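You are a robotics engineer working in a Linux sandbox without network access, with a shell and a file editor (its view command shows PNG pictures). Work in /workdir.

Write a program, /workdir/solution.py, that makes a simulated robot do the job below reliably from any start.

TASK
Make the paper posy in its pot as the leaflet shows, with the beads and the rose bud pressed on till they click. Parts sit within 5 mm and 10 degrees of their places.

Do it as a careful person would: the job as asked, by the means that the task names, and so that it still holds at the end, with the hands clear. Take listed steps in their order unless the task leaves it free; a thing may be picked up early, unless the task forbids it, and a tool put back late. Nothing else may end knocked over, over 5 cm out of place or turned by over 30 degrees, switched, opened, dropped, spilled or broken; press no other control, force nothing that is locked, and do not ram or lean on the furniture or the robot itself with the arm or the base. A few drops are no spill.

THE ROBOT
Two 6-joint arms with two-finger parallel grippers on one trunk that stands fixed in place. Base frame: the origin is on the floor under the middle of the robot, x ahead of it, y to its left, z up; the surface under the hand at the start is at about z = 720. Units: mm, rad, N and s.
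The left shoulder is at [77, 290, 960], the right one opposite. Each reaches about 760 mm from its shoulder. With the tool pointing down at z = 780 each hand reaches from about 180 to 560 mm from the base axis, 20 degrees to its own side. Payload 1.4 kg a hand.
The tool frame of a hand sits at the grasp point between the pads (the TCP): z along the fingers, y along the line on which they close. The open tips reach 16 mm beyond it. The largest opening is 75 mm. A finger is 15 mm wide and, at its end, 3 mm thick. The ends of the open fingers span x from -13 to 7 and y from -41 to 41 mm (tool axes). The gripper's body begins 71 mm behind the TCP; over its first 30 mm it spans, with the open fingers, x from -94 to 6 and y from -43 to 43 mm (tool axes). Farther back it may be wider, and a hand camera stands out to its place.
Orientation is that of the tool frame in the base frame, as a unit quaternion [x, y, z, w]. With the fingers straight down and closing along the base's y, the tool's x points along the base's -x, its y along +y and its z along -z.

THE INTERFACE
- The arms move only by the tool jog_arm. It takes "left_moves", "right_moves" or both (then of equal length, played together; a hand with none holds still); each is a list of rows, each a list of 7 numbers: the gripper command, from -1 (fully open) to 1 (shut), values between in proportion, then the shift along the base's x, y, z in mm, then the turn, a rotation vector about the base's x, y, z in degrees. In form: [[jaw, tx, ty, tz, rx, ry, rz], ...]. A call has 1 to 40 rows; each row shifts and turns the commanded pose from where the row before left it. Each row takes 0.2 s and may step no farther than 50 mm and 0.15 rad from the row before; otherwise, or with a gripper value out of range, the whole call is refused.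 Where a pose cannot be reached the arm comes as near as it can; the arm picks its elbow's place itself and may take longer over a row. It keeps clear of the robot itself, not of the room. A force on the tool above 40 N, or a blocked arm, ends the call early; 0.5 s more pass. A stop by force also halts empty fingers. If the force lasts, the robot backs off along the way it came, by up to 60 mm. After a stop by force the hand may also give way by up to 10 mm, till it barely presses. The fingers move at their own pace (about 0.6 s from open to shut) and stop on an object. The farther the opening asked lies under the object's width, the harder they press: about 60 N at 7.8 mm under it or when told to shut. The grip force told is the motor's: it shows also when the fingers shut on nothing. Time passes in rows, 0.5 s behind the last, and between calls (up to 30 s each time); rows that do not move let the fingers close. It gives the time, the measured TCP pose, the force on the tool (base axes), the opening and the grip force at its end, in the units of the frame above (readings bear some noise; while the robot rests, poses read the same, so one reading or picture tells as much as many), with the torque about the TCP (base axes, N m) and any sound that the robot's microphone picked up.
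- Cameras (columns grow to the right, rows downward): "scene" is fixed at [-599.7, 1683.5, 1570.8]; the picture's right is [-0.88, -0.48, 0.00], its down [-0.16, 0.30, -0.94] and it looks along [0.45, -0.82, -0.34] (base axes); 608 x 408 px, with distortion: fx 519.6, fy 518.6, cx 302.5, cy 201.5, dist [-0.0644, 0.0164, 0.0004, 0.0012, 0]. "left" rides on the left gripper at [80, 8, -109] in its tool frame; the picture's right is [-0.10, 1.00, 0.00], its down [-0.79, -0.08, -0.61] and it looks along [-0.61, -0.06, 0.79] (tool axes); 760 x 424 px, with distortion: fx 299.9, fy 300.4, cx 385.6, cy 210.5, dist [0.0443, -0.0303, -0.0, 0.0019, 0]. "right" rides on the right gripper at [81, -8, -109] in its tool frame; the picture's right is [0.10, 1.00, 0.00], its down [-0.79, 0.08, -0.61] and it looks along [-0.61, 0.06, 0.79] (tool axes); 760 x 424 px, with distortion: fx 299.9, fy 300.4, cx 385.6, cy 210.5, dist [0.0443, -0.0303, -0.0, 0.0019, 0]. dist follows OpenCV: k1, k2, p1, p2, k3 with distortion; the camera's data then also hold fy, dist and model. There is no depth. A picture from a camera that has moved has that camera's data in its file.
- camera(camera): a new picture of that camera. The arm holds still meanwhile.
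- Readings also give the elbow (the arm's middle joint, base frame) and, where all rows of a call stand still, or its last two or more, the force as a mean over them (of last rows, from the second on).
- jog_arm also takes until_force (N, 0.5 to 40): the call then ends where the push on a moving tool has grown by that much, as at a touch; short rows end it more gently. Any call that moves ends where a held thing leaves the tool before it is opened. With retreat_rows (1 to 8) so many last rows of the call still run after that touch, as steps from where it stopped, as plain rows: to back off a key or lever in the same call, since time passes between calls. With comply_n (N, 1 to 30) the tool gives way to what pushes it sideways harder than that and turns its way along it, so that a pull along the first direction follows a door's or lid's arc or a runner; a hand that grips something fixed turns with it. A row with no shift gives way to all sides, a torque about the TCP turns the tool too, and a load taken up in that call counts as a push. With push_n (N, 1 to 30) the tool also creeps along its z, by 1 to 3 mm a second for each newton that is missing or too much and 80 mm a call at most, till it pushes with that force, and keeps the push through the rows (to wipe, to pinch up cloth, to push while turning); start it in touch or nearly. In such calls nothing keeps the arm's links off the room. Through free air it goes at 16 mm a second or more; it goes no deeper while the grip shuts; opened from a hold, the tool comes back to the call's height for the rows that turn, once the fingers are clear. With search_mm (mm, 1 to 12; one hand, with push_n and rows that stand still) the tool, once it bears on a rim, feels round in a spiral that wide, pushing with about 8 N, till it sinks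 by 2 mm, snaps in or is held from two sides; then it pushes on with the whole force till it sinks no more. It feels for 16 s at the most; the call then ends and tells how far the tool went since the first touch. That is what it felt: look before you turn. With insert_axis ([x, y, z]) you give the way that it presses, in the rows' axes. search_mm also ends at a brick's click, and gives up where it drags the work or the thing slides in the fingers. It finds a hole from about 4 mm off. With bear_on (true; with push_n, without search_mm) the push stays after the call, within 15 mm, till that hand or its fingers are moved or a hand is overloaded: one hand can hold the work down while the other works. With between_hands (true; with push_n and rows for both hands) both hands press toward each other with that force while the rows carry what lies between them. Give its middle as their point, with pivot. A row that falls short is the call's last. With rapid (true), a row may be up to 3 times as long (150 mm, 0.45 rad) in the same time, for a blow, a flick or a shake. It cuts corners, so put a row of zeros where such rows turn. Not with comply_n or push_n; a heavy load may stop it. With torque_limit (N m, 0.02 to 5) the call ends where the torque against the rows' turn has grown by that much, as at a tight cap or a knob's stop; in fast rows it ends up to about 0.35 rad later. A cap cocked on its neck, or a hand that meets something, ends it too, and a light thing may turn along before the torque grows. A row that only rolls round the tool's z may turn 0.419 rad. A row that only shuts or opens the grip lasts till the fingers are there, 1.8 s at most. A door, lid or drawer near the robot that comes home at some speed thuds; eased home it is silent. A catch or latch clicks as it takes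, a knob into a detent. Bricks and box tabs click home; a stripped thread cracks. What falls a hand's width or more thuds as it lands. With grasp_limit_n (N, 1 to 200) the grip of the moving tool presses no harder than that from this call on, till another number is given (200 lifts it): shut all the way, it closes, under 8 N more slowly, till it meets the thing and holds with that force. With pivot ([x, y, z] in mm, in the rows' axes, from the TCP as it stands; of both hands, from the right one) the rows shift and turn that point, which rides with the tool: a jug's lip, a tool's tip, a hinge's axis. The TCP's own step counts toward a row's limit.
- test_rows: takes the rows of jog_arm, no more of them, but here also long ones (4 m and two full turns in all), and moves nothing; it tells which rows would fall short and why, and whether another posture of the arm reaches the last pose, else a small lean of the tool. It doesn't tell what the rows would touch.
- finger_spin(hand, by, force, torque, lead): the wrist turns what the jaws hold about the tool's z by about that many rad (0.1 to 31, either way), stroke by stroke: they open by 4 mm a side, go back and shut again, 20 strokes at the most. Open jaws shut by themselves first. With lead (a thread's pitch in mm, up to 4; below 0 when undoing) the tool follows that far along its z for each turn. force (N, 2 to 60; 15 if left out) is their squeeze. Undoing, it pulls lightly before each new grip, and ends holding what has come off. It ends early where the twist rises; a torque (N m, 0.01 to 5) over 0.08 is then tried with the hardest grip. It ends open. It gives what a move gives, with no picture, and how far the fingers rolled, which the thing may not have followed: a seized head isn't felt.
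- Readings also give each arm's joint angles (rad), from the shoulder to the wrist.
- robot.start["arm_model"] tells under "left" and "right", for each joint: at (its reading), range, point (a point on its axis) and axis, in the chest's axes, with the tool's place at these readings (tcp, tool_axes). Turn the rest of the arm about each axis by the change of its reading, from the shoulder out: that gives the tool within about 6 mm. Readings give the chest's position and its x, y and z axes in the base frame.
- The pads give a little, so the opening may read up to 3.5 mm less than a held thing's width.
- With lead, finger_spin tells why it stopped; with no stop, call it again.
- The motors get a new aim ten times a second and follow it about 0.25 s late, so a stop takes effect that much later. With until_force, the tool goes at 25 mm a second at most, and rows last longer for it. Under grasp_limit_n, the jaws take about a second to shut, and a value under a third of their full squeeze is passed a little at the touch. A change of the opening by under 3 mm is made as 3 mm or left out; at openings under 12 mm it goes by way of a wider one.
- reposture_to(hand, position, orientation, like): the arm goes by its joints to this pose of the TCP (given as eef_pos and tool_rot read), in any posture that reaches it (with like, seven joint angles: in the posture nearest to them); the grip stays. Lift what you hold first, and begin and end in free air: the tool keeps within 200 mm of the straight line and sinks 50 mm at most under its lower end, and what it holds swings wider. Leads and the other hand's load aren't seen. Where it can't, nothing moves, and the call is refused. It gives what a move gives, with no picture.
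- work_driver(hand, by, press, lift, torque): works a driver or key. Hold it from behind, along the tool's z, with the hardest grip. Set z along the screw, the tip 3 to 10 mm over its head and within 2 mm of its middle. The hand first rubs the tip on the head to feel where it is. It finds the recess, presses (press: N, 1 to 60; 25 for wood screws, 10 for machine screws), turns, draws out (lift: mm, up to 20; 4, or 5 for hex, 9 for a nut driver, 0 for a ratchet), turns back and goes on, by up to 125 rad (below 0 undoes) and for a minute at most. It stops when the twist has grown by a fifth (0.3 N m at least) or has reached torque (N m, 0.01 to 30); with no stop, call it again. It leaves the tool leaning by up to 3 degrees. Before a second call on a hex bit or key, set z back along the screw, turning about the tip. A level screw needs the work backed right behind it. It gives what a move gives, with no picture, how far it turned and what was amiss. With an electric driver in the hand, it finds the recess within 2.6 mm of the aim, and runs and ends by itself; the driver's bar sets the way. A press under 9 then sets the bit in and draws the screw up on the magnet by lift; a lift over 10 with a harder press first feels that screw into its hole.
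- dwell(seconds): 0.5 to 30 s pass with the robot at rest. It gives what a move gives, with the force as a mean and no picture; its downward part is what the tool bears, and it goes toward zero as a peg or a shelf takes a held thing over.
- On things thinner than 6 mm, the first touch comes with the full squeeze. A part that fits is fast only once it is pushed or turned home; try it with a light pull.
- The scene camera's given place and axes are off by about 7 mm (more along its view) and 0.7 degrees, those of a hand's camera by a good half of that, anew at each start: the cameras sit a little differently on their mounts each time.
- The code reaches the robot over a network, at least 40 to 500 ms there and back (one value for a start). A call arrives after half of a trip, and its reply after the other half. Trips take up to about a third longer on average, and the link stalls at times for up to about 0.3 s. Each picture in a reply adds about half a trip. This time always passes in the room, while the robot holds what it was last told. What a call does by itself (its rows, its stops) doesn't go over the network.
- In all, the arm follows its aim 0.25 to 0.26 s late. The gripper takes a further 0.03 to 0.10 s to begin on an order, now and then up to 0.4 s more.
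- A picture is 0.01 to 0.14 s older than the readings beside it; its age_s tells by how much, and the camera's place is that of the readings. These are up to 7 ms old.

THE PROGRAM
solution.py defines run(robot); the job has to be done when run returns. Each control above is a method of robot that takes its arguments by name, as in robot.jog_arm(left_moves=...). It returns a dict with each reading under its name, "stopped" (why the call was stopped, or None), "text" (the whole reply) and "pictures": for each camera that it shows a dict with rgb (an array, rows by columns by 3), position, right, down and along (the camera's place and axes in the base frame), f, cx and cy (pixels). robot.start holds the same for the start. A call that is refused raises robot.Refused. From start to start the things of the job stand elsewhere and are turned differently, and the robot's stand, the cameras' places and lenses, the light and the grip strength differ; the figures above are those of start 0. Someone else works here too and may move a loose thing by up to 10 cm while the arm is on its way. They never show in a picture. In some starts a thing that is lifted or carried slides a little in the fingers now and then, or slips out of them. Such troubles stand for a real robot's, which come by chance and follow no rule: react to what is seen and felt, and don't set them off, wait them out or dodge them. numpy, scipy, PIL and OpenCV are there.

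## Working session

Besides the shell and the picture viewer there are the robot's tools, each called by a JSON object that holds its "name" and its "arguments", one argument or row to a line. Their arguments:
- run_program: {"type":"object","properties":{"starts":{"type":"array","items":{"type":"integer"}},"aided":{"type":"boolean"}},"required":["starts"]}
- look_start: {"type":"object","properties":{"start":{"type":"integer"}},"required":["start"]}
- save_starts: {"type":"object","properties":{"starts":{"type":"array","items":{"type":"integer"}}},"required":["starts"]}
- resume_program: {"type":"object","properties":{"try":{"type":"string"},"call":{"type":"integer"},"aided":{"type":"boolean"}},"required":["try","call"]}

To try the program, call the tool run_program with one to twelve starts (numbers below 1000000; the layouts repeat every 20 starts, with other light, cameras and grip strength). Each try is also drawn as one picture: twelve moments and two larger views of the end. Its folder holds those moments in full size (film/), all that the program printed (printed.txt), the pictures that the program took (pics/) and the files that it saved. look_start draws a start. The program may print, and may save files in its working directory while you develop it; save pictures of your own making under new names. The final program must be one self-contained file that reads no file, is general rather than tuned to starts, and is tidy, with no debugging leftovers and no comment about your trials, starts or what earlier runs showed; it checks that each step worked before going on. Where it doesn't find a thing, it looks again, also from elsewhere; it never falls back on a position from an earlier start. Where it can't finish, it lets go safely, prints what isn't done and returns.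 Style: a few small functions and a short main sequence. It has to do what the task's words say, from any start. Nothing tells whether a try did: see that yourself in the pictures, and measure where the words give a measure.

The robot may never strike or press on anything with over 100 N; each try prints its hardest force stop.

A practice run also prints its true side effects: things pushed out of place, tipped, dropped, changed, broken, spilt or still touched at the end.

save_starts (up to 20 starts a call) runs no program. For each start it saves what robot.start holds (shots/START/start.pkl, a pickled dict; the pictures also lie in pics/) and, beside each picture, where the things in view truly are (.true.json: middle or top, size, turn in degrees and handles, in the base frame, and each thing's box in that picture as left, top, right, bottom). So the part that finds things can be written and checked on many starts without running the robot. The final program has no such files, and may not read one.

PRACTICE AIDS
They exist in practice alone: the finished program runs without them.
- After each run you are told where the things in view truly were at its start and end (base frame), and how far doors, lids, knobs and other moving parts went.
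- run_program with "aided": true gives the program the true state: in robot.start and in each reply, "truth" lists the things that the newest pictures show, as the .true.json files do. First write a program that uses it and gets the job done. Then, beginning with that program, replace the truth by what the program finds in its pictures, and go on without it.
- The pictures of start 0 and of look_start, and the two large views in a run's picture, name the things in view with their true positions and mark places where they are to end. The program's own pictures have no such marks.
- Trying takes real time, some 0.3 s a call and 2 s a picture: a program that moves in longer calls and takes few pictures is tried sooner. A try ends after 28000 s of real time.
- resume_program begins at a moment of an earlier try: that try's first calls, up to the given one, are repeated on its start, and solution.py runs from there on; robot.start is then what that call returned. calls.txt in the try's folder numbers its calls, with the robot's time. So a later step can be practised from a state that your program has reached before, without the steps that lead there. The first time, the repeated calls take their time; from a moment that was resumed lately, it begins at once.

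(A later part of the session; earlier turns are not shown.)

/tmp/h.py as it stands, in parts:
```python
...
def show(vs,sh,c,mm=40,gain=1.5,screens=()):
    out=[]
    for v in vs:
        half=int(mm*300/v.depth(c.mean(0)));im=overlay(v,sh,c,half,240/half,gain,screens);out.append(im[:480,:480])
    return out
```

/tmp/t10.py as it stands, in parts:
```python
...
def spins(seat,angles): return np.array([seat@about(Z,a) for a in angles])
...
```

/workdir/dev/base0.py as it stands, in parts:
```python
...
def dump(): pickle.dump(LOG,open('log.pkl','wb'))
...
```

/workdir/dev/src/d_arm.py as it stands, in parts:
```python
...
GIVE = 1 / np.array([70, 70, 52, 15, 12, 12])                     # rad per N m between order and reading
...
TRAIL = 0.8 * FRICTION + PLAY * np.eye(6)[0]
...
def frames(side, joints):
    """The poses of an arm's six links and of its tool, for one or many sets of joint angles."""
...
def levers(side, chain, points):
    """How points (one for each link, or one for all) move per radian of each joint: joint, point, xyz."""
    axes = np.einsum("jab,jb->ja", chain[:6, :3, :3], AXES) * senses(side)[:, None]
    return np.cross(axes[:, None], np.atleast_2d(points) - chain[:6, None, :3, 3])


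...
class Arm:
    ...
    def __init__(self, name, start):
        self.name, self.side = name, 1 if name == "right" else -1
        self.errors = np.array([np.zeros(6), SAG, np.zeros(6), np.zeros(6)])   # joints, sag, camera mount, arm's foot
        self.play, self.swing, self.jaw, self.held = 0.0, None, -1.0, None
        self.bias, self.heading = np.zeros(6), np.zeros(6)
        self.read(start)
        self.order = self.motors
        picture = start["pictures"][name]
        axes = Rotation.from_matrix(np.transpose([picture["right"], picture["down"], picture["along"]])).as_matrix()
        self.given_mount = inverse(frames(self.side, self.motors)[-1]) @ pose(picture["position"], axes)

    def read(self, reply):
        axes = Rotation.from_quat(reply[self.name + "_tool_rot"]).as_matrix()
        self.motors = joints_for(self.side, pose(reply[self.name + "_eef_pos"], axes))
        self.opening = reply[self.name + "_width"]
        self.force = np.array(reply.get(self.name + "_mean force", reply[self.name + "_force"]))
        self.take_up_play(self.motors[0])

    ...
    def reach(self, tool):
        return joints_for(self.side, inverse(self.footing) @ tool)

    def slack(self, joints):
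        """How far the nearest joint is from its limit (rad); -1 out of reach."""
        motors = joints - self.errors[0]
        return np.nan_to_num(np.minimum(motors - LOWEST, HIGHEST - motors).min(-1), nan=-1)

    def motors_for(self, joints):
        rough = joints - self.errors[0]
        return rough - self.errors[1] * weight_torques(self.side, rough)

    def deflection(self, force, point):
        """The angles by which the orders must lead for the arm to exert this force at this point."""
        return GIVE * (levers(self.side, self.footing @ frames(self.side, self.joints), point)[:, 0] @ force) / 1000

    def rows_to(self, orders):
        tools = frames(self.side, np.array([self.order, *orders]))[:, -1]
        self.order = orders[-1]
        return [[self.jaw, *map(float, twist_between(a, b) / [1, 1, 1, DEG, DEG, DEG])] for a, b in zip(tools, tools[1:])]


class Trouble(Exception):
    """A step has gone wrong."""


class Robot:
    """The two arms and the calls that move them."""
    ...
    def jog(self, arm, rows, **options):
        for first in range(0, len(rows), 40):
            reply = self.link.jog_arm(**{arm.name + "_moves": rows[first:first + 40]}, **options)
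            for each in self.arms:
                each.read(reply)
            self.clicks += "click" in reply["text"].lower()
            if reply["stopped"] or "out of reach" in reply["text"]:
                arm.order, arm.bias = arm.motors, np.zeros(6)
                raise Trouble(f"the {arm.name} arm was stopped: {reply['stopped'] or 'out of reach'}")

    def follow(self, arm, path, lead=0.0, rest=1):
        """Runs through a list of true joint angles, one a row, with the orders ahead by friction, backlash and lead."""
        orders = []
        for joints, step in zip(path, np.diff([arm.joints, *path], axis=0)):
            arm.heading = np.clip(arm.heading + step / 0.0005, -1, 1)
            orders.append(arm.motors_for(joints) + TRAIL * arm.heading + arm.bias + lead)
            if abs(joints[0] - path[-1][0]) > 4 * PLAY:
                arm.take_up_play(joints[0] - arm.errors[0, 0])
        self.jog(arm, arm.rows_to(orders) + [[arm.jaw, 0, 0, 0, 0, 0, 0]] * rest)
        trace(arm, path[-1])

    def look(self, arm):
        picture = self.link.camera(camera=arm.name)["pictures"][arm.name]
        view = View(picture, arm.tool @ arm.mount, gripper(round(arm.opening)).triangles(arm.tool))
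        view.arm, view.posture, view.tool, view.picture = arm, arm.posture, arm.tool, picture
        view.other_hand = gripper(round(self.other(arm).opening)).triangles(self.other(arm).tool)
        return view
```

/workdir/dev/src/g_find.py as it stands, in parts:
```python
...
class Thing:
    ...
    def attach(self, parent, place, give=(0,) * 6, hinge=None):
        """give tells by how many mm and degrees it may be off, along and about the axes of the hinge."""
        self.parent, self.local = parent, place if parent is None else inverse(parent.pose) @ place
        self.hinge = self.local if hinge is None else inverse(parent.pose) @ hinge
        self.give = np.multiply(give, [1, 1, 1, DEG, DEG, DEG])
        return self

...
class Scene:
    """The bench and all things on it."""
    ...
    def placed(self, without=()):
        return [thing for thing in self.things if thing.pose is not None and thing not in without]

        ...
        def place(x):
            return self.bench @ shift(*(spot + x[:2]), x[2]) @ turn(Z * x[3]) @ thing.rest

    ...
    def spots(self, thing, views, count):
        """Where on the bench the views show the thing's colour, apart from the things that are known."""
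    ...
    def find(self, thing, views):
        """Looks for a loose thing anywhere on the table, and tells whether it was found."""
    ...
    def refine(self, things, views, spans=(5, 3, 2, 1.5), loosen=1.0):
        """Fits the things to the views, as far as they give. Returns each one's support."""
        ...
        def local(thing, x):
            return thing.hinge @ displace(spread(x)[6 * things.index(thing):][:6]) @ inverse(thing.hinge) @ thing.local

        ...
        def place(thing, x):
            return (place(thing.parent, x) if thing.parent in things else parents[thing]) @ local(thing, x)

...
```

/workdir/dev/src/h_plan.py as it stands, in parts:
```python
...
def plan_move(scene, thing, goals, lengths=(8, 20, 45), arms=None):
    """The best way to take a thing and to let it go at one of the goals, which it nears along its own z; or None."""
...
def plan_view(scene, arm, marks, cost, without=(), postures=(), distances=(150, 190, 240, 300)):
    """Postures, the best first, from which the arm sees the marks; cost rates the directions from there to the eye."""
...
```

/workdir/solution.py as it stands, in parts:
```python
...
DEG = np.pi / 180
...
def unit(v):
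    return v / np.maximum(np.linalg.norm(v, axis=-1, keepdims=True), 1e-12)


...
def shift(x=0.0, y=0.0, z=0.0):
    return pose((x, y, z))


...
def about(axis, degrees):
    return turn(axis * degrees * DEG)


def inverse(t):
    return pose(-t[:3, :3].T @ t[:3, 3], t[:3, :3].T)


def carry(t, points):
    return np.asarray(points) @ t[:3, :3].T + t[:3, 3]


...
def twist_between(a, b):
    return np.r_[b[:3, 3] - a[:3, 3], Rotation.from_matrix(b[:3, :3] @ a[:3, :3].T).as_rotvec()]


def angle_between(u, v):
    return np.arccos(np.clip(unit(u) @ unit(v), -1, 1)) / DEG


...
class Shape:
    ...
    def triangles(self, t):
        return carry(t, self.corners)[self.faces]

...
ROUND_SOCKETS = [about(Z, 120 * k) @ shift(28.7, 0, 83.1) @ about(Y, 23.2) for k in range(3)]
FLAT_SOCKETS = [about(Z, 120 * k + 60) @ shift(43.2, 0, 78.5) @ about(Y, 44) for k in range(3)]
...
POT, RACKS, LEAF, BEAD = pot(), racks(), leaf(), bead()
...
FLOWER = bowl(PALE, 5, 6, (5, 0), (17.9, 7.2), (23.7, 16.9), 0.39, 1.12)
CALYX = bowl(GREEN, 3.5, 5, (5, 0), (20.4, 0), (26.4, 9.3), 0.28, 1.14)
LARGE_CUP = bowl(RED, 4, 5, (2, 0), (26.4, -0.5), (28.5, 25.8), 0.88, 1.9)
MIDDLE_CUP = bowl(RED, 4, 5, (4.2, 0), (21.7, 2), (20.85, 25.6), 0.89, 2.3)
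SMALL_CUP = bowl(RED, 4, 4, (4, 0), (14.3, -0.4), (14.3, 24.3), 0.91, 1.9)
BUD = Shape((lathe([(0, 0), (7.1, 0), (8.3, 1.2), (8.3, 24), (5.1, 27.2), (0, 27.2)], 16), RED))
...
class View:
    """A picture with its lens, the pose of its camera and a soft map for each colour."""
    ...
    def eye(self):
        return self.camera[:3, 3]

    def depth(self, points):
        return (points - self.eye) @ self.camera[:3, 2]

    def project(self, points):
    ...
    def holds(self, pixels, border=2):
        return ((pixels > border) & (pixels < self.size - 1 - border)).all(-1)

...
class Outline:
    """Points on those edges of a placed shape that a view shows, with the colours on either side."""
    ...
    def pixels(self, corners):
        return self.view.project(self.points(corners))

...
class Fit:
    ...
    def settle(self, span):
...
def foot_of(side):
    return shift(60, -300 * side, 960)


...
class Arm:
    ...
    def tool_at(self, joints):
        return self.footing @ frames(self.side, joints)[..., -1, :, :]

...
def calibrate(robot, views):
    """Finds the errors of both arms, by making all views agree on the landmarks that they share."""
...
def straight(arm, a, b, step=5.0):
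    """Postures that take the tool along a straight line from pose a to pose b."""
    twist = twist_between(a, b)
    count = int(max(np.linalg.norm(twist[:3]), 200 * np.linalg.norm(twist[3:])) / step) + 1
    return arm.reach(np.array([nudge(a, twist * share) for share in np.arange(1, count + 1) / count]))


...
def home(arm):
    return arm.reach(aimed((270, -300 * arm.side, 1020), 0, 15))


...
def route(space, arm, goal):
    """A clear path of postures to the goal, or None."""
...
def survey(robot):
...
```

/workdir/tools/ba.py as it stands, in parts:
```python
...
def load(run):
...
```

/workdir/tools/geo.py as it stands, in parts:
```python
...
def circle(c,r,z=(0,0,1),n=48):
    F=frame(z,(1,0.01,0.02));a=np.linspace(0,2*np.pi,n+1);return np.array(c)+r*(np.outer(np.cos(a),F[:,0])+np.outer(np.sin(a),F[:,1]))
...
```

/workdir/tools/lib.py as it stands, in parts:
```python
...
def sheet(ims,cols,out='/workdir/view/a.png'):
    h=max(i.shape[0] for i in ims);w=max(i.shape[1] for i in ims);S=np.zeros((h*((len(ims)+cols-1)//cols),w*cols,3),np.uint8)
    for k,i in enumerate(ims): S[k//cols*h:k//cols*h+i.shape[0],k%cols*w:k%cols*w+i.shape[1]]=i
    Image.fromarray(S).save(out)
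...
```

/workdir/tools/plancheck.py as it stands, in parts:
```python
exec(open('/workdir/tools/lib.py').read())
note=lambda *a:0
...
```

```bash
cd /workdir
python - <<'EOF'
s=open('/workdir/dev/src/d_arm.py').read()
s=s.replace('''    def look(self, arm):''','''    def settle(self, arm, tool, tolerance, point=15 * Z, across=np.eye(3), tries=6):
        """Goes straight to a pose, and again till a point of the tool is within tolerance of its place."""
        for _ in range(tries):
            self.follow(arm, straight(arm, arm.tool, tool))
            miss = np.linalg.norm(across @ (carry(tool, point) - carry(arm.tool, point)))
            if miss < tolerance:
                break
            arm.bias = arm.bias + (0.7 if miss > 3 else 0.2) * (arm.reach(tool) - arm.joints)
        return miss

    def open(self, arm, width):
        arm.jaw = max(1 - (width + 0.4) / 37.5, -1.0)
        self.jog(arm, [[arm.jaw, 0, 0, 0, 0, 0, 0]] * 3)

    def shut(self, arm, force):
        arm.jaw = 1.0
        self.jog(arm, [[arm.jaw, 0, 0, 0, 0, 0, 0]] * 9, grasp_limit_n=force)

    def look(self, arm):''')
s=s.replace('''        orders = []
        for joints, step in zip(path, np.diff([arm.joints, *path], axis=0)):
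            arm.heading = np.clip(arm.heading + step / 0.0005, -1, 1)
            orders.append(arm.motors_for(joints) + TRAIL * arm.heading + arm.bias + lead)
''','''        if (arm.slack(np.array(path)) < 0).any():
            raise Trouble(f"the {arm.name} arm can't reach that far")
        orders = []
        for joints, step in zip(path, np.diff([arm.joints, *path], axis=0)):
            arm.heading = np.clip(arm.heading + step / 0.0005, -1, 1)
            orders.append(arm.motors_for(joints) + TRAIL * arm.heading + arm.bias + arm.deflection(joints, arm.push))
''').replace("def follow(self, arm, path, lead=0.0, rest=1):","def follow(self, arm, path, rest=1):")
s=s.replace("with the orders ahead by friction, backlash and lead.","with the orders ahead by friction and push.")
a=s.index("    def deflection(");b=s.index("    def rows_to(")
s=s[:a]+'''    def deflection(self, joints, force):
        """The angles by which the orders must lead for the fingertips to exert this force."""
        chain = self.footing @ frames(self.side, joints)
        return GIVE * (levers(self.side, chain, carry(chain[-1], 12 * Z))[:, 0] @ force) / 1000

    def rows_to(self, orders):
        rows = []
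        for order in orders:
            a, b = frames(self.side, np.array([self.order, order]))[:, -1]
            step = twist_between(a, b)
            count = int(max(np.linalg.norm(step[:3]) / 45, np.linalg.norm(step[3:]) / 0.14)) + 1
            rows += [[self.jaw, *map(float, step / count / [1, 1, 1, DEG, DEG, DEG])]] * count
            self.order = order
        return rows


'''+s[s.index("class Trouble"):]
s=s.replace("self.bias, self.heading = np.zeros(6), np.zeros(6)","self.bias, self.heading, self.push = np.zeros(6), np.zeros(6), np.zeros(3)")
s=s.replace('''        self.force = np.array(reply.get(self.name + "_mean force", reply[self.name + "_force"]))
''','''        self.force = np.array(reply[self.name + "_force"])
        self.torque = np.array(reply[self.name + "_torque"])
''')
s=s.replace('''            self.clicks += "click" in reply["text"].lower()
''','''            self.clicks += "click" in reply["text"].lower()
            heard(reply)
''')
open('/workdir/dev/src/d_arm.py','w').write(s)
EOF
cat > dev/src/i_work.py <<'EOF'


# ---------------------------------------------------------------- taking and setting down

HELD_GIVE = (1.2, 0.3, 1.2, 1, 4, 1)
POT_WEIGHT = 7


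def park(scene, arm):
    if abs(arm.joints - home(arm)).max() > 0.1:
        go(scene, arm, home(arm))


def go(scene, arm, goal):
    path = route(scene.space(other=scene.robot.other(arm)), arm, goal) if arm.slack(goal) > 0 else None
    if path is None:
        raise Trouble(f"there is no clear way for the {arm.name} arm")
    arm.bias = arm.bias * (0.5 if arm.push.any() else 0)
    scene.robot.follow(arm, path, rest=2)


def take(scene, thing, plan):
    """Grips the thing after a close look at it, and lifts it."""
    robot, arm, grip, up = scene.robot, plan.arm, GRIPS[thing.shape], scene.bench[:3, 2]
    park(scene, robot.other(arm))
    robot.open(arm, plan.opening)
    go(scene, arm, arm.reach(pose(up * LIFT) @ thing.pose @ plan.hold))
    before, view = thing.pose, robot.look(arm)
    support, = scene.refine([thing], [view], (7, 4, 2, 1.5))
    note("seen", thing.name, support, twist_between(before, thing.pose) / [1, 1, 1, DEG, DEG, DEG])
    shot("seen", scene, [view], [thing], thing.centre)
    if support < 0.2:
        raise Trouble(f"the {thing.name} isn't where it was")
    tool = thing.pose @ plan.hold
    robot.settle(arm, pose(up * 14) @ tool, 1.5)
    miss = robot.settle(arm, tool, 0.9)
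    robot.shut(arm, grip.force)
    note("gripped", miss, arm.opening, twist_between(tool, arm.tool)[:3])
    if abs(arm.opening - grip.width + 1.5) > 3.5 or arm.opening < 0.2 * grip.width:
        raise Trouble(f"the fingers missed the {thing.name}")
    off = (carry(inverse(arm.tool), carry(tool, 12 * Z)) - 12 * Z) * [1, 0, 1]
    arm.held = thing.attach(arm, arm.tool @ pose(off) @ inverse(plan.hold), HELD_GIVE, arm.tool @ shift(z=10))
    arm.push = up * POT_WEIGHT * (thing is scene.pot)
    robot.settle(arm, pose(up * LIFT) @ arm.tool, 4)
    before, view = thing.local, robot.look(arm)
    support, = scene.refine([thing], [view], (7, 4, 2, 1.5))
    note("lifted", support, arm.opening, twist_between(before, thing.local) / [1, 1, 1, DEG, DEG, DEG])
    shot("lifted", scene, [view], [thing], carry(arm.tool, 15 * Z))


def let_go(scene, arm, way, length):
    """Opens the fingers a little and draws them off along the way."""
    robot, thing = scene.robot, arm.held
    arm.held = None
    robot.open(arm, min(GRIPS[thing.shape].width + 6, 75))
    robot.follow(arm, straight(arm, arm.tool, pose(way * length) @ arm.tool), rest=2)


def set_down(scene, arm, goal):
    robot, thing, up = scene.robot, arm.held, scene.bench[:3, 2]
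    tool = goal @ inverse(thing.local)
    go(scene, arm, arm.reach(pose(up * LIFT) @ tool))
    robot.settle(arm, pose(up * 5) @ tool, 2)
    if arm.push.any():
        robot.follow(arm, straight(arm, arm.tool, tool, 2))
        arm.push, arm.bias = np.zeros(3), np.zeros(6)
    robot.settle(arm, tool, 1.5, tries=2)
    scene.lay(thing, goal)
    let_go(scene, arm, up, LIFT)
    before, view = thing.pose, robot.look(arm)
    support, = scene.refine([thing], [view], (7, 4, 2, 1.5))
    note("set down", support, twist_between(before, thing.pose) / [1, 1, 1, DEG, DEG, DEG])
    shot("down", scene, [view], [thing], thing.centre)


# ---------------------------------------------------------------- fitting

class Seat:
    """Where a part belongs: on its host at this pose, in one of the spins. Its foot meets the host entry mm higher,
    and it is let go drop mm higher."""

    def __init__(self, host, local, entry, drop=0.0, spins=ANY_TURN, clicks=False):
        self.host, self.local, self.entry, self.drop, self.spins, self.clicks = host, local, entry, drop, spins, clicks

    @property
    def pose(self):
        return self.host.pose @ self.local

    def goals(self):
        return np.array([self.pose @ shift(z=self.drop) @ about(Z, spin) for spin in self.spins])

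    def offset(self, thing):
        """How far the thing's foot is beside and above the seat, and by how many degrees it leans."""
        within = inverse(self.pose) @ thing.pose
        return np.linalg.norm(within[:2, 3]), within[2, 3], angle_between(within[:3, 2], Z)


def watch(scene, arm, thing, seat, postures):
    """Brings the other hand's camera to where it sees the part meet its host from the side."""
    other, axis = scene.robot.other(arm), seat.pose[:3, 2]
    mouth = carry(seat.pose, seat.entry * Z)
    own = unit(np.cross(axis, (arm.tool @ arm.mount)[:3, 3] - mouth))

    def cost(directions):
        return 4 * abs(directions @ axis - 0.3) + 1.5 * (1 - abs(directions @ own))

    scene.robot.open(other, 75)
    options = plan_view(scene, other, [mouth + axis, mouth + 6 * axis], cost, [seat.host], postures)
    space = scene.space(other=arm)
    for joints in options[:12]:
        path = route(space, other, joints)
        if path is not None:
            return scene.robot.follow(other, path, rest=2)
    raise Trouble("there is no place to watch from")


def measure(scene, thing, seat, label, loosen=1.0):
    views = [scene.robot.look(arm) for arm in scene.robot.arms]
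    things = list(dict.fromkeys([scene.pot, seat.host, *[t for t in scene.placed() if t.parent is seat.host is not scene.pot], thing]))
    supports = scene.refine(things, views, loosen=loosen)
    note(label, np.round(supports, 2), (inverse(seat.pose) @ thing.pose)[:3, 3] - seat.entry * Z, "lean", seat.offset(thing)[2],
         "host", twist_between(seat.host.hinge, seat.host.local) / [1, 1, 1, DEG, DEG, DEG])
    shot(label, scene, views, things, carry(seat.pose, seat.entry * Z))
    return supports[-1]


def fit_on(scene, thing, seat, plan):
    """Brings the held part to its seat, feeds it in and lets go."""
    robot, arm = scene.robot, plan.arm
    spin = inverse(seat.pose @ shift(z=seat.drop)) @ plan.goal

    def tool_for(height):
        return seat.pose @ shift(z=height) @ spin @ inverse(thing.local)

    def hover(height, tolerance):
        return robot.settle(arm, tool_for(height), tolerance, thing.local[:3, 3], np.diag([1, 1, 0.3]) @ seat.pose[:3, :3].T)

    go(scene, arm, arm.reach(tool_for(seat.entry + 22)))
    hover(seat.entry + 8, 2)
    watch(scene, arm, thing, seat, arm.reach(np.array([tool_for(seat.drop), tool_for(seat.drop + 45)])))
    inside = max(seat.entry - 5, seat.drop)
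    for attempt in range(5):
        measure(scene, thing, seat, "above")
        hover(seat.entry + 2.5, 0.6)
        measure(scene, thing, seat, "near")
        note("hover", hover(seat.entry + 1.5, 0.45))
        robot.follow(arm, straight(arm, arm.tool, tool_for(inside), 2))
        note("by readings", (inverse(seat.pose) @ thing.pose)[:3, 3] - seat.entry * Z, arm.force)
        measure(scene, thing, seat, "fed")
        aside, height, lean = seat.offset(thing)
        if height < seat.entry - 2 and aside < 2:
            break
        hover(seat.entry + 6, 2)
    else:
        raise Trouble(f"the {thing.name} doesn't go in")
    robot.settle(arm, tool_for(seat.drop), 1.0, thing.local[:3, 3], seat.pose[:3, 2][None], 3)
    note("down", (inverse(seat.pose) @ thing.pose)[:3, 3], arm.force)
    if seat.clicks:
        press(scene, arm, -seat.pose[:3, 2])
    elif seat.host is scene.pot:
        robot.follow(arm, straight(arm, arm.tool, pose(-8 * seat.pose[:3, 2]) @ arm.tool, 2))
        note("bottom", (inverse(seat.pose) @ thing.pose)[:3, 3], arm.force)
        robot.follow(arm, [arm.joints])
    measure(scene, thing, seat, "home")
    top = carry(inverse(seat.pose), carry(arm.tool, 15 * Z))[2] - seat.offset(thing)[1]
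    thing.attach(seat.host, seat.pose @ spin, (0.6, 0.6, 4, 3, 3, 6))
    let_go(scene, arm, seat.pose[:3, 2], max(thing.height - top + 14, 30))
    measure(scene, thing, seat, "released")
    thing.give = np.array([0.3, 0.3, 0.3, 1.5 * DEG, 1.5 * DEG, 1 * DEG])


def press(scene, arm, way):
    """Pushes harder and harder till it clicks."""
    robot, clicks, joints, start = scene.robot, scene.robot.clicks, arm.joints, arm.tool
    for force in range(4, 33, 4):
        arm.push = way * force
        robot.follow(arm, [joints], rest=2)
        note("press", force, arm.force, twist_between(start, arm.tool) / [1, 1, 1, DEG, DEG, DEG], robot.clicks - clicks)
        if robot.clicks > clicks:
            break
    arm.push = np.zeros(3)
    robot.follow(arm, [joints], rest=2)
    return robot.clicks > clicks
EOF
cat > dev/debug.py <<'EOF'


# ---- development only
import pickle, time, os, traceback
from PIL import Image
LOG = open("log.txt", "w")
TRACE, COUNT, T0 = [], [0, 0.0], time.time()
np.set_printoptions(precision=2, suppress=True, linewidth=200)
def note(*a):
    print("%4d" % COUNT[1], *[np.round(x, 2) if isinstance(x, (float, np.floating)) else x for x in a], file=LOG, flush=True)
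def heard(reply):
    COUNT[1] = reply["t"]
    extra = [l for l in reply["text"].split("\n") if l.strip() and not l.startswith(("t:", "left_", "right_", "chest"))]
    if extra or reply["stopped"]:
        note("  HEARD", reply["stopped"], extra)
def trace(arm, goal):
    TRACE.append(dict(t=COUNT[1], arm=arm.name, goal=np.array(goal), order=arm.order.copy(), motors=arm.motors.copy(), joints=arm.joints, play=arm.play,
                      heading=arm.heading.copy(), bias=arm.bias.copy(), force=arm.force, torque=arm.torque, push=arm.push.copy(), opening=arm.opening))
def packed(view):
    return dict(arm=view.arm.name, picture=view.picture, posture=view.posture, camera=view.camera, tool=view.tool, jaws=view.jaws, other_hand=view.other_hand)
def shot(label, scene, views, things, centre):
    os.makedirs("shots", exist_ok=True)
    COUNT[0] += 1
    pickle.dump(dict(label=label, views=[packed(v) for v in views], which=[scene.things.index(t) for t in things], centre=centre,
                     poses=[t.pose for t in scene.things], bench=scene.bench, leaflet=scene.leaflet, t=COUNT[1]),
                open("shots/%03d.pkl" % COUNT[0], "wb"))
    note("     shot", COUNT[0])
EOF
cat >> tools/lib.py <<'EOF'
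def heard(*a): pass
def shot(*a): pass
SHAPES=[RACKS]+[s for s,_ in RACKED]+[POT,LARGE_CUP,MIDDLE_CUP,SMALL_CUP,BUD,CALYX]+[FLOWER]*3+[BEAD]*3
def load_shot(run,n):
    d=pickle.load(open(glob.glob(f'/workdir/runs/{run}/shots/{n:03d}.pkl')[0],'rb'));V=[]
    for p in d['views']:
        v=View(p['picture'],p['camera'],p['jaws']);v.other_hand,v.tool,v.name=p['other_hand'],p['tool'],p['arm'];V.append(v)
    return d,V
EOF
cat > tools/show.py <<'EOF'
# usage: show.py run shots(comma) [mm] [size] [marks 0/1] [cols]
exec(open('/workdir/tools/lib.py').read())
A=sys.argv;mm=float(A[3]) if len(A)>3 else 35;size=int(A[4]) if len(A)>4 else 330;marks=int(A[5]) if len(A)>5 else 1;ims=[]
for n in map(int,A[2].split(',')):
    d,V=load_shot(A[1],n)
    for v in V:
        c=np.array(d['centre']);half=max(10,int(mm*300/max(v.depth(c),40)));s=size/2/half;x0,y0=np.round(v.project(c)-half).astype(int)
        M=np.array([[s,0,-x0*s+(s-1)/2],[0,s,-y0*s+(s-1)/2]],float)
        im=cv2.warpAffine(np.uint8(v.raw),M,(size,size),flags=cv2.INTER_CUBIC);im=(255*(im/255.)**(1/1.4)).astype(np.uint8)
        for j,k in enumerate(d['which'][::-1] if marks else []):
            cs=carry(d['poses'][k],SHAPES[k].corners);o=Outline(SHAPES[k],cs,v,[SHAPES[i].triangles(d['poses'][i]) for i in d['which'] if i!=k],spacing=max(1.2,6/s))
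            if len(o.edges):
                for p in o.pixels(cs)@M[:,:2].T+M[:,2]: cv2.circle(im,tuple(np.round(p*16).astype(int)),9,(0,255,255) if j==0 else (255,0,255),-1,cv2.LINE_AA,4)
        im=np.ascontiguousarray(im[::-1,::-1]);cv2.putText(im,f"{n} {d['label']} {v.name[0]}",(3,14),0,.5,(255,255,0),1);ims.append(im)
sheet(ims,int(A[6]) if len(A)>6 else 4)
EOF
cat > dev/e8.py <<'EOF'
SOCKET_DEPTH = 24
def fit_best(scene, pairs):
    plans = [(plan_move(scene, t, s.goals()), t, s) for t, s in pairs]
    plan, thing, seat = max([p for p in plans if p[0]], key=lambda p: p[0].merit)
    note("=====", thing.name, plan.arm.name, plan.merit, "tilt", angle_between(plan.hold[:3, 2], -Z))
    take(scene, thing, plan)
    fit_on(scene, thing, seat, plan)
    return thing, seat

def move_pot(scene, spot, yaw):
    b = carry(inverse(scene.bench), [*spot, 715])
    goals = np.array([scene.bench @ shift(b[0], b[1], 0) @ about(Z, yaw + 120 * k) for k in range(3)])
    plan = plan_move(scene, scene.pot, goals, SET_DOWN)
    note("===== pot", plan.arm.name, plan.merit)
    take(scene, scene.pot, plan)
    set_down(scene, plan.arm, plan.goal)

def job(link):
    robot = Robot(link)
    views = survey(robot)
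    scene = Scene(robot, views, calibrate(robot, views))
    for thing in scene.loose:
        scene.find(thing, views)
    spot = (385, -60)
    radial = np.degrees(np.arctan2(spot[1] + 300, spot[0] - 60))
    move_pot(scene, spot, radial)
    seats = [Seat(scene.pot, t @ shift(z=-SOCKET_DEPTH), SOCKET_DEPTH, spins=(0, 180)) for t in FLAT_SOCKETS]
    fit_best(scene, [(scene.leaves[2], s) for s in seats])
    seats = [Seat(scene.pot, t @ shift(z=-SOCKET_DEPTH), SOCKET_DEPTH) for t in ROUND_SOCKETS]
    stem, _ = fit_best(scene, [(scene.stems[0], s) for s in seats])
    fit_best(scene, [(f, Seat(stem, shift(z=75), 14, 3)) for f in scene.flowers if f.pose is not None])
    fit_best(scene, [(f, Seat(stem, shift(z=80), 9, 0, clicks=True)) for f in scene.beads if f.pose is not None])

def run(link):
    try:
        job(link)
    except Exception:
        note(traceback.format_exc())
    pickle.dump(TRACE, open("trace.pkl", "wb"))
    note("real time", time.time() - T0)
EOF
cat dev/src/*.py dev/debug.py dev/e8.py > solution.py; python -c "import ast;ast.parse(open('solution.py').read())"
```

```text
(no output)
```

{"name": "run_program", "arguments": {
  "starts": [2]
}}

```text
start 2: the program ran to its end; ended at 126 s after 51 calls; force stops 0; side effects: none; picture: runs/013_start2/film.png
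truly, at the start (base frame, mm): posy pot middle [536.0, -174.0, 763.0], turned -11.0 degrees; paper leaf middle [539.0, -307.0, 782.0], turned 0.0 degrees; paper leaf middle [539.0, -373.0, 782.0], turned 0.0 degrees; paper leaf middle [539.0, -439.0, 782.0], turned 0.0 degrees; short stem middle [540.0, 102.0, 770.0], turned -90.0 degrees; star flower middle [462.0, -312.0, 728.0], turned -75.0 degrees; short stem middle [540.0, 52.0, 770.0], turned -90.0 degrees; star flower middle [447.0, -460.0, 728.0], turned 17.0 degrees; short stem middle [540.0, 2.0, 770.0], turned -90.0 degrees; star flower middle [437.0, -229.0, 728.0], turned 84.0 degrees; long stem middle [540.0, -48.0, 791.0], turned -90.0 degrees; rose calyx middle [436.0, 63.0, 725.0], turned -42.0 degrees; large petal cup middle [385.0, -28.0, 733.0], turned -21.0 degrees; middle petal cup middle [725.0, 94.0, 733.0], turned -23.0 degrees; small petal cup middle [691.0, -455.0, 732.0], turned 96.0 degrees; yellow bead middle [366.0, -279.0, 727.0], turned -147.0 degrees
truly, at the end (base frame, mm): posy pot middle [455.0, -146.0, 763.0], turned -11.0 degrees; paper leaf middle [539.0, -307.0, 782.0], turned 0.0 degrees; paper leaf middle [539.0, -373.0, 782.0], turned 0.0 degrees; paper leaf middle [539.0, -439.0, 782.0], turned 0.0 degrees; short stem middle [540.0, 102.0, 770.0], turned -90.0 degrees; star flower middle [462.0, -312.0, 728.0], turned -75.0 degrees; short stem middle [540.0, 52.0, 770.0], turned -90.0 degrees; star flower middle [447.0, -460.0, 728.0], turned 17.0 degrees; short stem middle [540.0, 2.0, 770.0], turned -90.0 degrees; star flower middle [437.0, -229.0, 728.0], turned 84.0 degrees; long stem middle [540.0, -48.0, 791.0], turned -90.0 degrees; rose calyx middle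 [436.0, 63.0, 725.0], turned -42.0 degrees; large petal cup middle [385.0, -28.0, 733.0], turned -21.0 degrees; middle petal cup middle [725.0, 94.0, 733.0], turned -23.0 degrees; small petal cup middle [691.0, -455.0, 732.0], turned 96.0 degrees; yellow bead middle [366.0, -279.0, 727.0], turned -147.0 degrees
```

```bash
cd /workdir; tail -n +14 runs/013_start2/log.txt | cut -c1-220
```

```text
  50   HEARD None ["right joints allow a turn about the tool's z of: [2.269, -2.269]"]
  52   HEARD None ["left joints allow a turn about the tool's z of: [2.269, -2.269]"]
  55   HEARD None ["left joints allow a turn about the tool's z of: [2.967, -1.396]"]
  58   HEARD None ["left joints allow a turn about the tool's z of: [2.793, -1.396]"]
  62   HEARD None ["left joints allow a turn about the tool's z of: [1.745, -2.443]"]
  65   HEARD None ["left joints allow a turn about the tool's z of: [1.396, -2.793]"]
  69   HEARD None ["left joints allow a turn about the tool's z of: [2.967, -1.222]"]
  73   HEARD None ["left joints allow a turn about the tool's z of: [2.967, -1.222]"]
  77   HEARD None ["left joints allow a turn about the tool's z of: [1.571, -2.443]"]
  81   HEARD None ["left joints allow a turn about the tool's z of: [1.396, -2.618]"]
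  85   HEARD None ["left joints allow a turn about the tool's z of: [2.793, -1.396]"]
  90   HEARD None ["left joints allow a turn about the tool's z of: [1.396, -2.967]"]
  94   HEARD None ["left joints allow a turn about the tool's z of: [2.269, -2.269]"]
  94 calibrated 436 1854 0.23 [0.04 0.02 0.02 0.01 0.02 0.02]
  94 bench [ 525.06 -177.25  717.93] [-0.12  0.11 -0.67] 0.28
  94 pot [ 523. -179.] 0.43
  94 large cup [372. -31.] 0.63
  94 middle cup [713.  88.] 0.68
  94 small cup [ 672. -461.] 0.61
  94 bud [ 476. -548.] 0.82
  94 calyx [422.  61.] 0.52
  94 star flower [ 422. -234.] 0.53
  94 star flower [ 446. -317.] 0.44
  94 star flower [ 430. -465.] 0.41
  94 bead [326.  63.] 0.65
  94 bead [ 350. -283.] 0.69
  94 bead [653. 148.] 0.52
  94 ===== pot right 15.6
 120   HEARD None ["right joints allow a turn about the tool's z of: [2.269, -2.269]"]
 125   HEARD None ["right joints allow a turn about the tool's z of: [1.047, -3.142]"]
 125 seen pot 0.01 [-0.21 -0.3  -0.    0.    0.    0.54]
 125      shot 1
 125 Traceback (most recent call last):
  File "solution.py", line 1523, in run
    job(link)
    ~~~^^^^^^
  File "solution.py", line 1513, in job
    move_pot(scene, spot, radial)
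    ~~~~~~~~^^^^^^^^^^^^^^^^^^^^^
  File "solution.py", line 1502, in move_pot
    take(scene, scene.pot, plan)
    ~~~~^^^^^^^^^^^^^^^^^^^^^^^^
  File "solution.py", line 1310, in take
    raise Trouble(f"the {thing.name} isn't where it was")
<run_path>.Trouble: the pot isn't where it was

 125 real time 97.3
```

```bash
cd /workdir && python - <<'EOF'
s=open('/workdir/dev/src/i_work.py').read()
s=s.replace('''def take(scene, thing, plan):''','''def move_to_view(scene, arm, options):
    space = scene.space(other=scene.robot.other(arm))
    for joints in options[:12]:
        path = route(space, arm, joints)
        if path is not None:
            arm.bias = np.zeros(6)
            return scene.robot.follow(arm, path, rest=2)
    raise Trouble("there is no place to look from")


def overlook(scene, point, views):
    """A view of a point on the table from high up, by a free hand and from another side than these views."""
    taken = np.array([unit(view.eye - point) for view in views if view.holds(view.project(point))] + [-Z])

    def cost(directions):
        return 4 * np.maximum((directions @ taken.T).max(1) - 0.75, 0) / 0.25 + 2 * abs(directions[:, 2] - 0.85)

    free = [arm for arm in scene.robot.arms if arm.held is None]
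    arm = min(free, key=lambda arm: np.linalg.norm(foot_of(arm.side)[:3, 3] - point))
    park(scene, scene.robot.other(arm))
    scene.robot.open(arm, 75)
    options = plan_view(scene, arm, [point + 10 * Z], cost, distances=(260, 320, 400))
    move_to_view(scene, arm, options[arm.tool_at(options)[:, 2, 3] > scene.bench[2, 3] + 140])
    return scene.robot.look(arm)


def seek(scene, thing, views=()):
    """Looks for a thing from new places: round where it last was, then all over the table."""
    views, last = list(views), [] if thing.pose is None else [carry(inverse(scene.bench), thing.centre)[:2]] * 3
    likely = list(scene.spots(thing, views, 2)) if views else []
    new = []
    for spot in last + likely + LOOKOUTS + LOOKOUTS:
        try:
            new.append(overlook(scene, carry(scene.bench, [*spot, 0]), new))
        except Trouble:
            continue
        if len(views + new) > 1 and scene.find(thing, views + new):
            return
    raise Trouble(f"the {thing.name} isn't to be found")


LOOKOUTS = [(70, -300), (-130, -300), (70, 0), (70, 250), (-130, 220), (-130, -40), (190, -310), (190, 300)]


def take(scene, thing, plan):''')
a=s.index("    options = plan_view(scene, other");b=s.index("def measure")
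s=s[:a]+'''    move_to_view(scene, other, plan_view(scene, other, [mouth + axis, mouth + 6 * axis], cost, [seat.host], postures))


'''+s[b:]
s=s.replace('''        raise Trouble(f"the {thing.name} isn't where it was")''','''        thing.local = inverse(thing.parent.pose) @ before
        seek(scene, thing)
        return False''').replace('''    shot("lifted", scene, [view], [thing], carry(arm.tool, 15 * Z))
''','''    shot("lifted", scene, [view], [thing], carry(arm.tool, 15 * Z))
    return True
''')
open('/workdir/dev/src/i_work.py','w').write(s)
s=open('/workdir/dev/e8.py').read()
s=s.replace("    take(scene, thing, plan)\n","    if not take(scene, thing, plan):\n        return fit_best(scene, pairs)\n").replace("    take(scene, scene.pot, plan)\n","    if not take(scene, scene.pot, plan):\n        return move_pot(scene, spot, yaw)\n")
s=s.replace("spot = (385, -60)","spot = (385, -130) if scene.bench[0, 3] > 510 else (400, 0)")
open('/workdir/dev/e8.py','w').write(s)
s=open('/workdir/dev/debug.py').read()
s=s.replace('("t:", "left_", "right_", "chest")','("t:", "left_", "right_", "chest", "left joints allow", "right joints allow")')
open('/workdir/dev/debug.py','w').write(s)
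EOF
cat dev/src/*.py dev/debug.py dev/e8.py > solution.py; wc -l solution.py
```

```text
1570 solution.py
```

{"name": "run_program", "arguments": {
  "starts": [2,0]
}}

```text
start 2: the program ran to its end; ended at 254 s after 151 calls; force stops 0; side effects: py leaf2 is still touched; picture: runs/014_start2/film.png
truly, at the start (base frame, mm): posy pot middle [536.0, -174.0, 763.0], turned -11.0 degrees; paper leaf middle [539.0, -307.0, 782.0], turned 0.0 degrees; paper leaf middle [539.0, -373.0, 782.0], turned 0.0 degrees; paper leaf middle [539.0, -439.0, 782.0], turned 0.0 degrees; short stem middle [540.0, 102.0, 770.0], turned -90.0 degrees; star flower middle [462.0, -312.0, 728.0], turned -75.0 degrees; short stem middle [540.0, 52.0, 770.0], turned -90.0 degrees; star flower middle [447.0, -460.0, 728.0], turned 17.0 degrees; short stem middle [540.0, 2.0, 770.0], turned -90.0 degrees; star flower middle [437.0, -229.0, 728.0], turned 84.0 degrees; long stem middle [540.0, -48.0, 791.0], turned -90.0 degrees; rose calyx middle [436.0, 63.0, 725.0], turned -42.0 degrees; large petal cup middle [385.0, -28.0, 733.0], turned -21.0 degrees; middle petal cup middle [725.0, 94.0, 733.0], turned -23.0 degrees; small petal cup middle [691.0, -455.0, 732.0], turned 96.0 degrees; yellow bead middle [366.0, -279.0, 727.0], turned -147.0 degrees
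truly, at the end (base frame, mm): posy pot middle [397.0, -115.0, 763.0], turned 37.0 degrees; paper leaf middle [539.0, -307.0, 782.0], turned 0.0 degrees; paper leaf middle [539.0, -373.0, 782.0], turned 0.0 degrees; paper leaf middle [316.0, -131.0, 837.0], turned -166.0 degrees; short stem middle [540.0, 102.0, 770.0], turned -90.0 degrees; star flower middle [462.0, -312.0, 728.0], turned -75.0 degrees; short stem middle [540.0, 52.0, 770.0], turned -90.0 degrees; star flower middle [447.0, -460.0, 728.0], turned 17.0 degrees; short stem middle [540.0, 2.0, 770.0], turned -90.0 degrees; star flower middle [437.0, -229.0, 728.0], turned 84.0 degrees; long stem middle [540.0, -48.0, 791.0], turned -90.0 degrees; rose calyx middle [436.0, 63.0, 725.0], turned -42.0 degrees; large petal cup middle [385.0, -28.0, 733.0], turned -21.0 degrees; middle petal cup middle [725.0, 94.0, 733.0], turned -23.0 degrees; small petal cup middle [691.0, -455.0, 732.0], turned 96.0 degrees; yellow bead middle [366.0, -279.0, 727.0], turned -147.0 degrees

start 0: the program ran to its end; ended at 359 s after 187 calls; force stops 0; side effects: py star0 is still touched; picture: runs/014_start0/film.png
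truly, at the start (base frame, mm): posy pot middle [518.0, -77.0, 763.0], turned 86.0 degrees; paper leaf middle [489.0, -257.0, 782.0], turned 0.0 degrees; paper leaf middle [489.0, -323.0, 782.0], turned 0.0 degrees; paper leaf middle [489.0, -389.0, 782.0], turned 0.0 degrees; short stem middle [490.0, 152.0, 770.0], turned -90.0 degrees; star flower middle [358.0, -331.0, 728.0], turned 110.0 degrees; short stem middle [490.0, 102.0, 770.0], turned -90.0 degrees; star flower middle [328.0, -483.0, 728.0], turned 117.0 degrees; short stem middle [490.0, 52.0, 770.0], turned -90.0 degrees; star flower middle [477.0, -464.0, 728.0], turned 164.0 degrees; long stem middle [490.0, 2.0, 791.0], turned -90.0 degrees; rose calyx middle [613.0, 180.0, 725.0], turned 120.0 degrees; large petal cup middle [365.0, -86.0, 733.0], turned -58.0 degrees; middle petal cup middle [346.0, 134.0, 733.0], turned -97.0 degrees; small petal cup middle [524.0, -186.0, 732.0], turned 71.0 degrees; yellow bead middle [382.0, -198.0, 727.0], turned 45.0 degrees
truly, at the end (base frame, mm): posy pot middle [408.0, 2.0, 763.0], turned 70.0 degrees; paper leaf middle [489.0, -257.0, 782.0], turned 0.0 degrees; paper leaf middle [489.0, -323.0, 782.0], turned 0.0 degrees; paper leaf middle [355.0, -43.0, 821.0], turned -140.0 degrees; star flower middle [357.0, -331.0, 729.0], turned 109.0 degrees; star flower middle [328.0, -483.0, 728.0], turned 117.0 degrees; short stem middle [372.0, 15.0, 823.0], turned 70.0 degrees; star flower middle [477.0, -464.0, 728.0], turned 164.0 degrees; long stem middle [490.0, 2.0, 791.0], turned -90.0 degrees; rose calyx middle [613.0, 180.0, 725.0], turned 120.0 degrees; large petal cup middle [365.0, -86.0, 733.0], turned -58.0 degrees; middle petal cup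 middle [346.0, 134.0, 733.0], turned -97.0 degrees; small petal cup middle [524.0, -186.0, 732.0], turned 71.0 degrees; yellow bead middle [382.0, -198.0, 727.0], turned 45.0 degrees; yellow bead middle [439.0, -80.0, 727.0], turned -32.0 degrees; rose bud middle [426.0, -410.0, 728.0], turned -18.0 degrees
```

```bash
cd /workdir; for s in 2 0; do tail -n +15 runs/014_start$s/log.txt | cut -c1-200; done
```

```text
  94 ===== pot right 15.58
 125 seen pot 0.47 [-0.08  0.51  0.33  0.    0.    0.07]
 125      shot 1
 132 gripped 0.45 10.8 [-0.4  -0.13  0.32]
 135 lifted 0.4 10.8 [ 0.17  0.17 -0.1   0.03 -0.04  0.22]
 135      shot 2
 150 set down 0.47 [ 1.46  0.68  0.88 -0.   -0.   -0.55]
 150      shot 3
 150 ===== leaf right 13.87 tilt 25.0
 158 seen leaf 0.49 [ 0.52 -0.66 -0.03  0.94 -0.08  0.29]
 158      shot 4
 168 gripped 0.64 1.0 [ 0.36 -0.47  4.51]
 171 lifted 0.34 1.0 [-0.89  0.12 -0.55  0.   -0.85 -0.03]
 171      shot 5
 191 above [0.41 0.08] [-0.91  4.23  9.19] lean 2.95 host [  1.7    0.68 -41.74   0.     0.   147.24]
 191      shot 6
 193 near [0.41 0.08] [-0.18  0.56  3.76] lean 0.57 host [  1.7    0.62 -41.82   0.     0.   147.29]
 193      shot 7
 200 hover 0.18
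 202 by readings [ 0.86 -2.14 -4.06] [-1.9  0.2  1.3]
 202 fed [0.41 0.08] [ 0.85 -2.02 -4.39] lean 0.49 host [  1.83   0.61 -41.82   0.     0.   147.18]
 202      shot 8
 204 above [0.42 0.08] [-0.32 -0.86  5.34] lean 0.24 host [  1.92   0.61 -41.76   0.     0.   147.22]
 204      shot 9
 206 near [0.42 0.08] [-0.7   0.15  2.74] lean 0.32 host [  1.85   0.86 -41.95   0.     0.   147.19]
 206      shot 10
 213 hover 1.23
 215 by readings [-1.83 -5.72  1.35] [-6.1 -3.5  6.7]
 215 fed [0.41 0.08] [-1.63  0.14  1.24] lean 4.48 host [  1.14   3.12 -42.16   0.     0.   142.84]
 215      shot 11
 218 above [0.42 0.08] [ 1.02 -0.29  4.73] lean 0.56 host [  1.41   3.54 -41.64   0.     0.   142.73]
 218      shot 12
 221 near [0.41 0.07] [0.11 0.09 2.67] lean 0.4 host [  1.16   3.34 -41.69   0.     0.   142.68]
 221      shot 13
 228 hover 1.21
 230 by readings [-0.75 -5.73  0.56] [-5.6 -3.6  6.6]
 230 fed [0.35 0.08] [-0.94 -0.45  0.67] lean 4.46 host [  0.53   5.24 -42.2    0.     0.   138.83]
 230      shot 14
 232 above [0.42 0.06] [-0.05  5.21  5.  ] lean 1.31 host [  0.49   6.26 -41.64   0.     0.   138.04]
 232      shot 15
 238 near [0.42 0.08] [-0.1   1.45  2.27] lean 1.73 host [ -0.42   7.07 -41.72   0.     0.   136.65]
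 238      shot 16
 246 hover 0.49
 247 by readings [-1.81 -8.17  0.16] [-5.9 -4.   5.7]
 247 fed [0.19 0.08] [-1.88 -8.35  0.5 ] lean 3.44 host [ -1.2    8.84 -41.99   0.     0.   136.82]
 247      shot 17
 250 above [0.22 0.08] [0.38 4.27 4.53] lean 2.04 host [ -1.09  10.13 -41.7    0.     0.   133.24]
 250      shot 18
 253 near [0.42 0.08] [-0.89  7.07  0.28] lean 2.9 host [ -1.89  11.81 -41.55   0.     0.   127.64]
 253      shot 19
 253 Traceback (most recent call last):
  File "solution.py", line 1566, in run
    job(link)
    ~~~^^^^^^
  File "solution.py", line 1558, in job
    fit_best(scene, [(scene.leaves[2], s) for s in seats])
    ~~~~~~~~^^^^^^^^^^^^^^^^^^^^^^^^^^^^^^^^^^^^^^^^^^^^^^
  File "solution.py", line 1536, in fit_best
    fit_on(scene, thing, seat, plan)
    ~~~~~~^^^^^^^^^^^^^^^^^^^^^^^^^^
  File "solution.py", line 1464, in fit_on
    note("hover", hover(seat.entry + 1.5, 0.45))
                  ~~~~~^^^^^^^^^^^^^^^^^^^^^^^^
  File "solution.py", line 1454, in hover
    return robot.settle(arm, tool_for(height), tolerance, thing.local[:3, 3], np.diag([1, 1, 0.3]) @ seat.pose[:3, :3].T)
           ~~~~~~~~~~~~^^^^^^^^^^^^^^^^^^^^^^^^^^^^^^^^^^^^^^^^^^^^^^^^^^^^^^^^^^^^^^^^^^^^^^^^^^^^^^^^^^^^^^^^^^^^^^^^^^
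  File "solution.py", line 617, in settle
    self.follow(arm, straight(arm, arm.tool, tool))
    ~~~~~~~~~~~^^^^^^^^^^^^^^^^^^^^^^^^^^^^^^^^^^^^
  File "solution.py", line 604, in follow
    raise Trouble(f"the {arm.name} arm can't reach that far")
<run_path>.Trouble: the right arm can't reach that far

 253 real time 219.88
  99 ===== pot right 15.5
 126 seen pot 0.52 [-0.78 -0.4   0.25 -0.   -0.   -0.18]
 126      shot 1
 136 gripped 0.68 10.8 [-0.11 -1.13 -0.19]
 140 lifted 0.48 10.8 [-0.32  0.9  -0.08 -0.51 -0.46  0.17]
 140      shot 2
 160 set down 0.5 [ 0.67  1.29  0.66 -0.01 -0.   -0.47]
 160      shot 3
 160 ===== leaf right 16.24 tilt 0.0
 169 seen leaf 0.66 [ 0.11 -0.25 -0.07  0.63 -0.28  0.78]
 169      shot 4
 178 gripped 0.42 1.6 [ 0.49 -0.11 -0.98]
 181 lifted 0.43 1.6 [ 0.04  0.08 -0.08  0.07  0.07 -0.63]
 181      shot 5
 202 above [0.48 0.47] [ 0.14 -1.09  9.05] lean 0.85 host [  1.42   1.27 -42.18   0.     0.    41.22]
 202      shot 6
 205 near [0.48 0.47] [-0.1   0.25  2.43] lean 0.1 host [  1.37   1.45 -42.3    0.     0.    41.25]
 205      shot 7
 210 hover 0.39
 212 by readings [-3.67 -1.41 -1.19] [-6.5 -7.   8.2]
 212 fed [0.48 0.46] [-2.47 -0.13  0.23] lean 0.75 host [  2.22   2.89 -42.38   0.     0.    40.6 ]
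 212      shot 8
 214 above [0.48 0.46] [-1.72 -0.75  5.51] lean 0.39 host [  2.34   2.6  -42.21   0.     0.    40.6 ]
 214      shot 9
 220 near [0.47 0.45] [0.12 0.44 2.1 ] lean 0.04 host [  2.41   2.76 -42.01   0.     0.    40.52]
 220      shot 10
 228 hover 1.16
 230 by readings [-1.65  0.58 -0.39] [-6.8 -7.9  8.5]
 230 fed [0.48 0.47] [-1.85  0.95  0.29] lean 0.27 host [  2.38   3.06 -42.4    0.     0.    40.58]
 230      shot 11
 232 above [0.48 0.45] [-0.9   0.37  5.01] lean 0.2 host [  2.23   3.1  -42.16   0.     0.    40.53]
 232      shot 12
 237 near [0.48 0.45] [-0.35 -0.03  2.53] lean 0.17 host [  2.42   2.98 -42.14   0.     0.    40.55]
 237      shot 13
 241 hover 0.42
 243 by readings [ 0.04  0.19 -5.15] [-1.5 -0.5  0. ]
 243 fed [0.48 0.5 ] [ 0.36  0.13 -5.04] lean 0.22 host [  2.61   3.16 -42.04   0.     0.    40.59]
 243      shot 14
 248 down [-0.14 -0.68  1.83] [-3.4 -3.3  6.7]
 250 bottom [-1.74 -2.6  -0.3 ] [-9.5 -9.1 11.4]
 251 home [0.46 0.5 ] [ -0.48  -0.61 -21.75] lean 0.85 host [  3.42   5.67 -42.24   0.     0.    40.18]
 251      shot 15
 258 released [0.46 0.51] [ -0.2    0.11 -22.13] lean 1.58 host [  4.02   5.03 -42.13   0.     0.    40.14]
 258      shot 16
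 258 ===== stem left 16.24 tilt 0.0
 273 seen stem 0.71 [-0.21 -0.12 -0.05  0.07 -0.08  0.02]
 273      shot 17
 281 gripped 0.78 2.8 [-0.36 -0.79 -0.06]
 284 lifted 0.7 2.8 [-1.51 -0.12  0.26  0.18 -0.74  0.  ]
 284      shot 18
 307 above [0.47 0.69] [ 0.84 -2.79  7.35] lean 1.24 host [  3.28   3.77 -41.9    0.     0.    39.96]
 307      shot 19
 313 near [0.47 0.67] [0.36 0.12 2.12] lean 0.1 host [  3.59   3.81 -41.71   0.     0.    40.02]
 313      shot 20
 316 hover 0.34
 318 by readings [ 0.57  0.09 -3.67] [-0.6  1.2 -0.2]
 318 fed [0.47 0.69] [ 0.31  0.09 -3.62] lean 0.31 host [  3.49   3.82 -41.75   0.     0.    39.99]
 318      shot 21
 323 down [ 0.05 -0.12  1.6 ] [-1.6  0.1  1.8]
 325 bottom [ 0.03 -0.31  1.04] [-4.3  2.2  7.4]
 326 home [0.47 0.59] [  0.2   -0.08 -21.91] lean 0.11 host [  3.79   3.8  -41.76   0.     0.    40.03]
 326      shot 22
 332 released [0.47 0.66] [ -0.26  -0.18 -21.93] lean 1.74 host [  3.6    3.64 -41.7    0.     0.    39.94]
 332      shot 23
 332 ===== star flower right 16.24 tilt 0.0
 346 seen star flower 0.57 [ 0.48  0.02  0.06 -0.   -0.   -0.07]
 346      shot 24
 358 gripped 0.17 34.7 [-0.63 -0.6  -0.51]
 358 Traceback (most recent call last):
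  File "solution.py", line 1566, in run
    job(link)
    ~~~^^^^^^
  File "solution.py", line 1561, in job
    fit_best(scene, [(f, Seat(stem, shift(z=75), 14, 3)) for f in scene.flowers if f.pose is not None])
    ~~~~~~~~^^^^^^^^^^^^^^^^^^^^^^^^^^^^^^^^^^^^^^^^^^^^^^^^^^^^^^^^^^^^^^^^^^^^^^^^^^^^^^^^^^^^^^^^^^^
  File "solution.py", line 1534, in fit_best
    if not take(scene, thing, plan):
           ~~~~^^^^^^^^^^^^^^^^^^^^
  File "solution.py", line 1363, in take
    raise Trouble(f"the fingers missed the {thing.name}")
<run_path>.Trouble: the fingers missed the star flower

 358 real time 302.75
```

```bash
cd /workdir && python tools/show.py 014_start2 4,5,6,7,8,11 45 330
```

```text
(no output)
```

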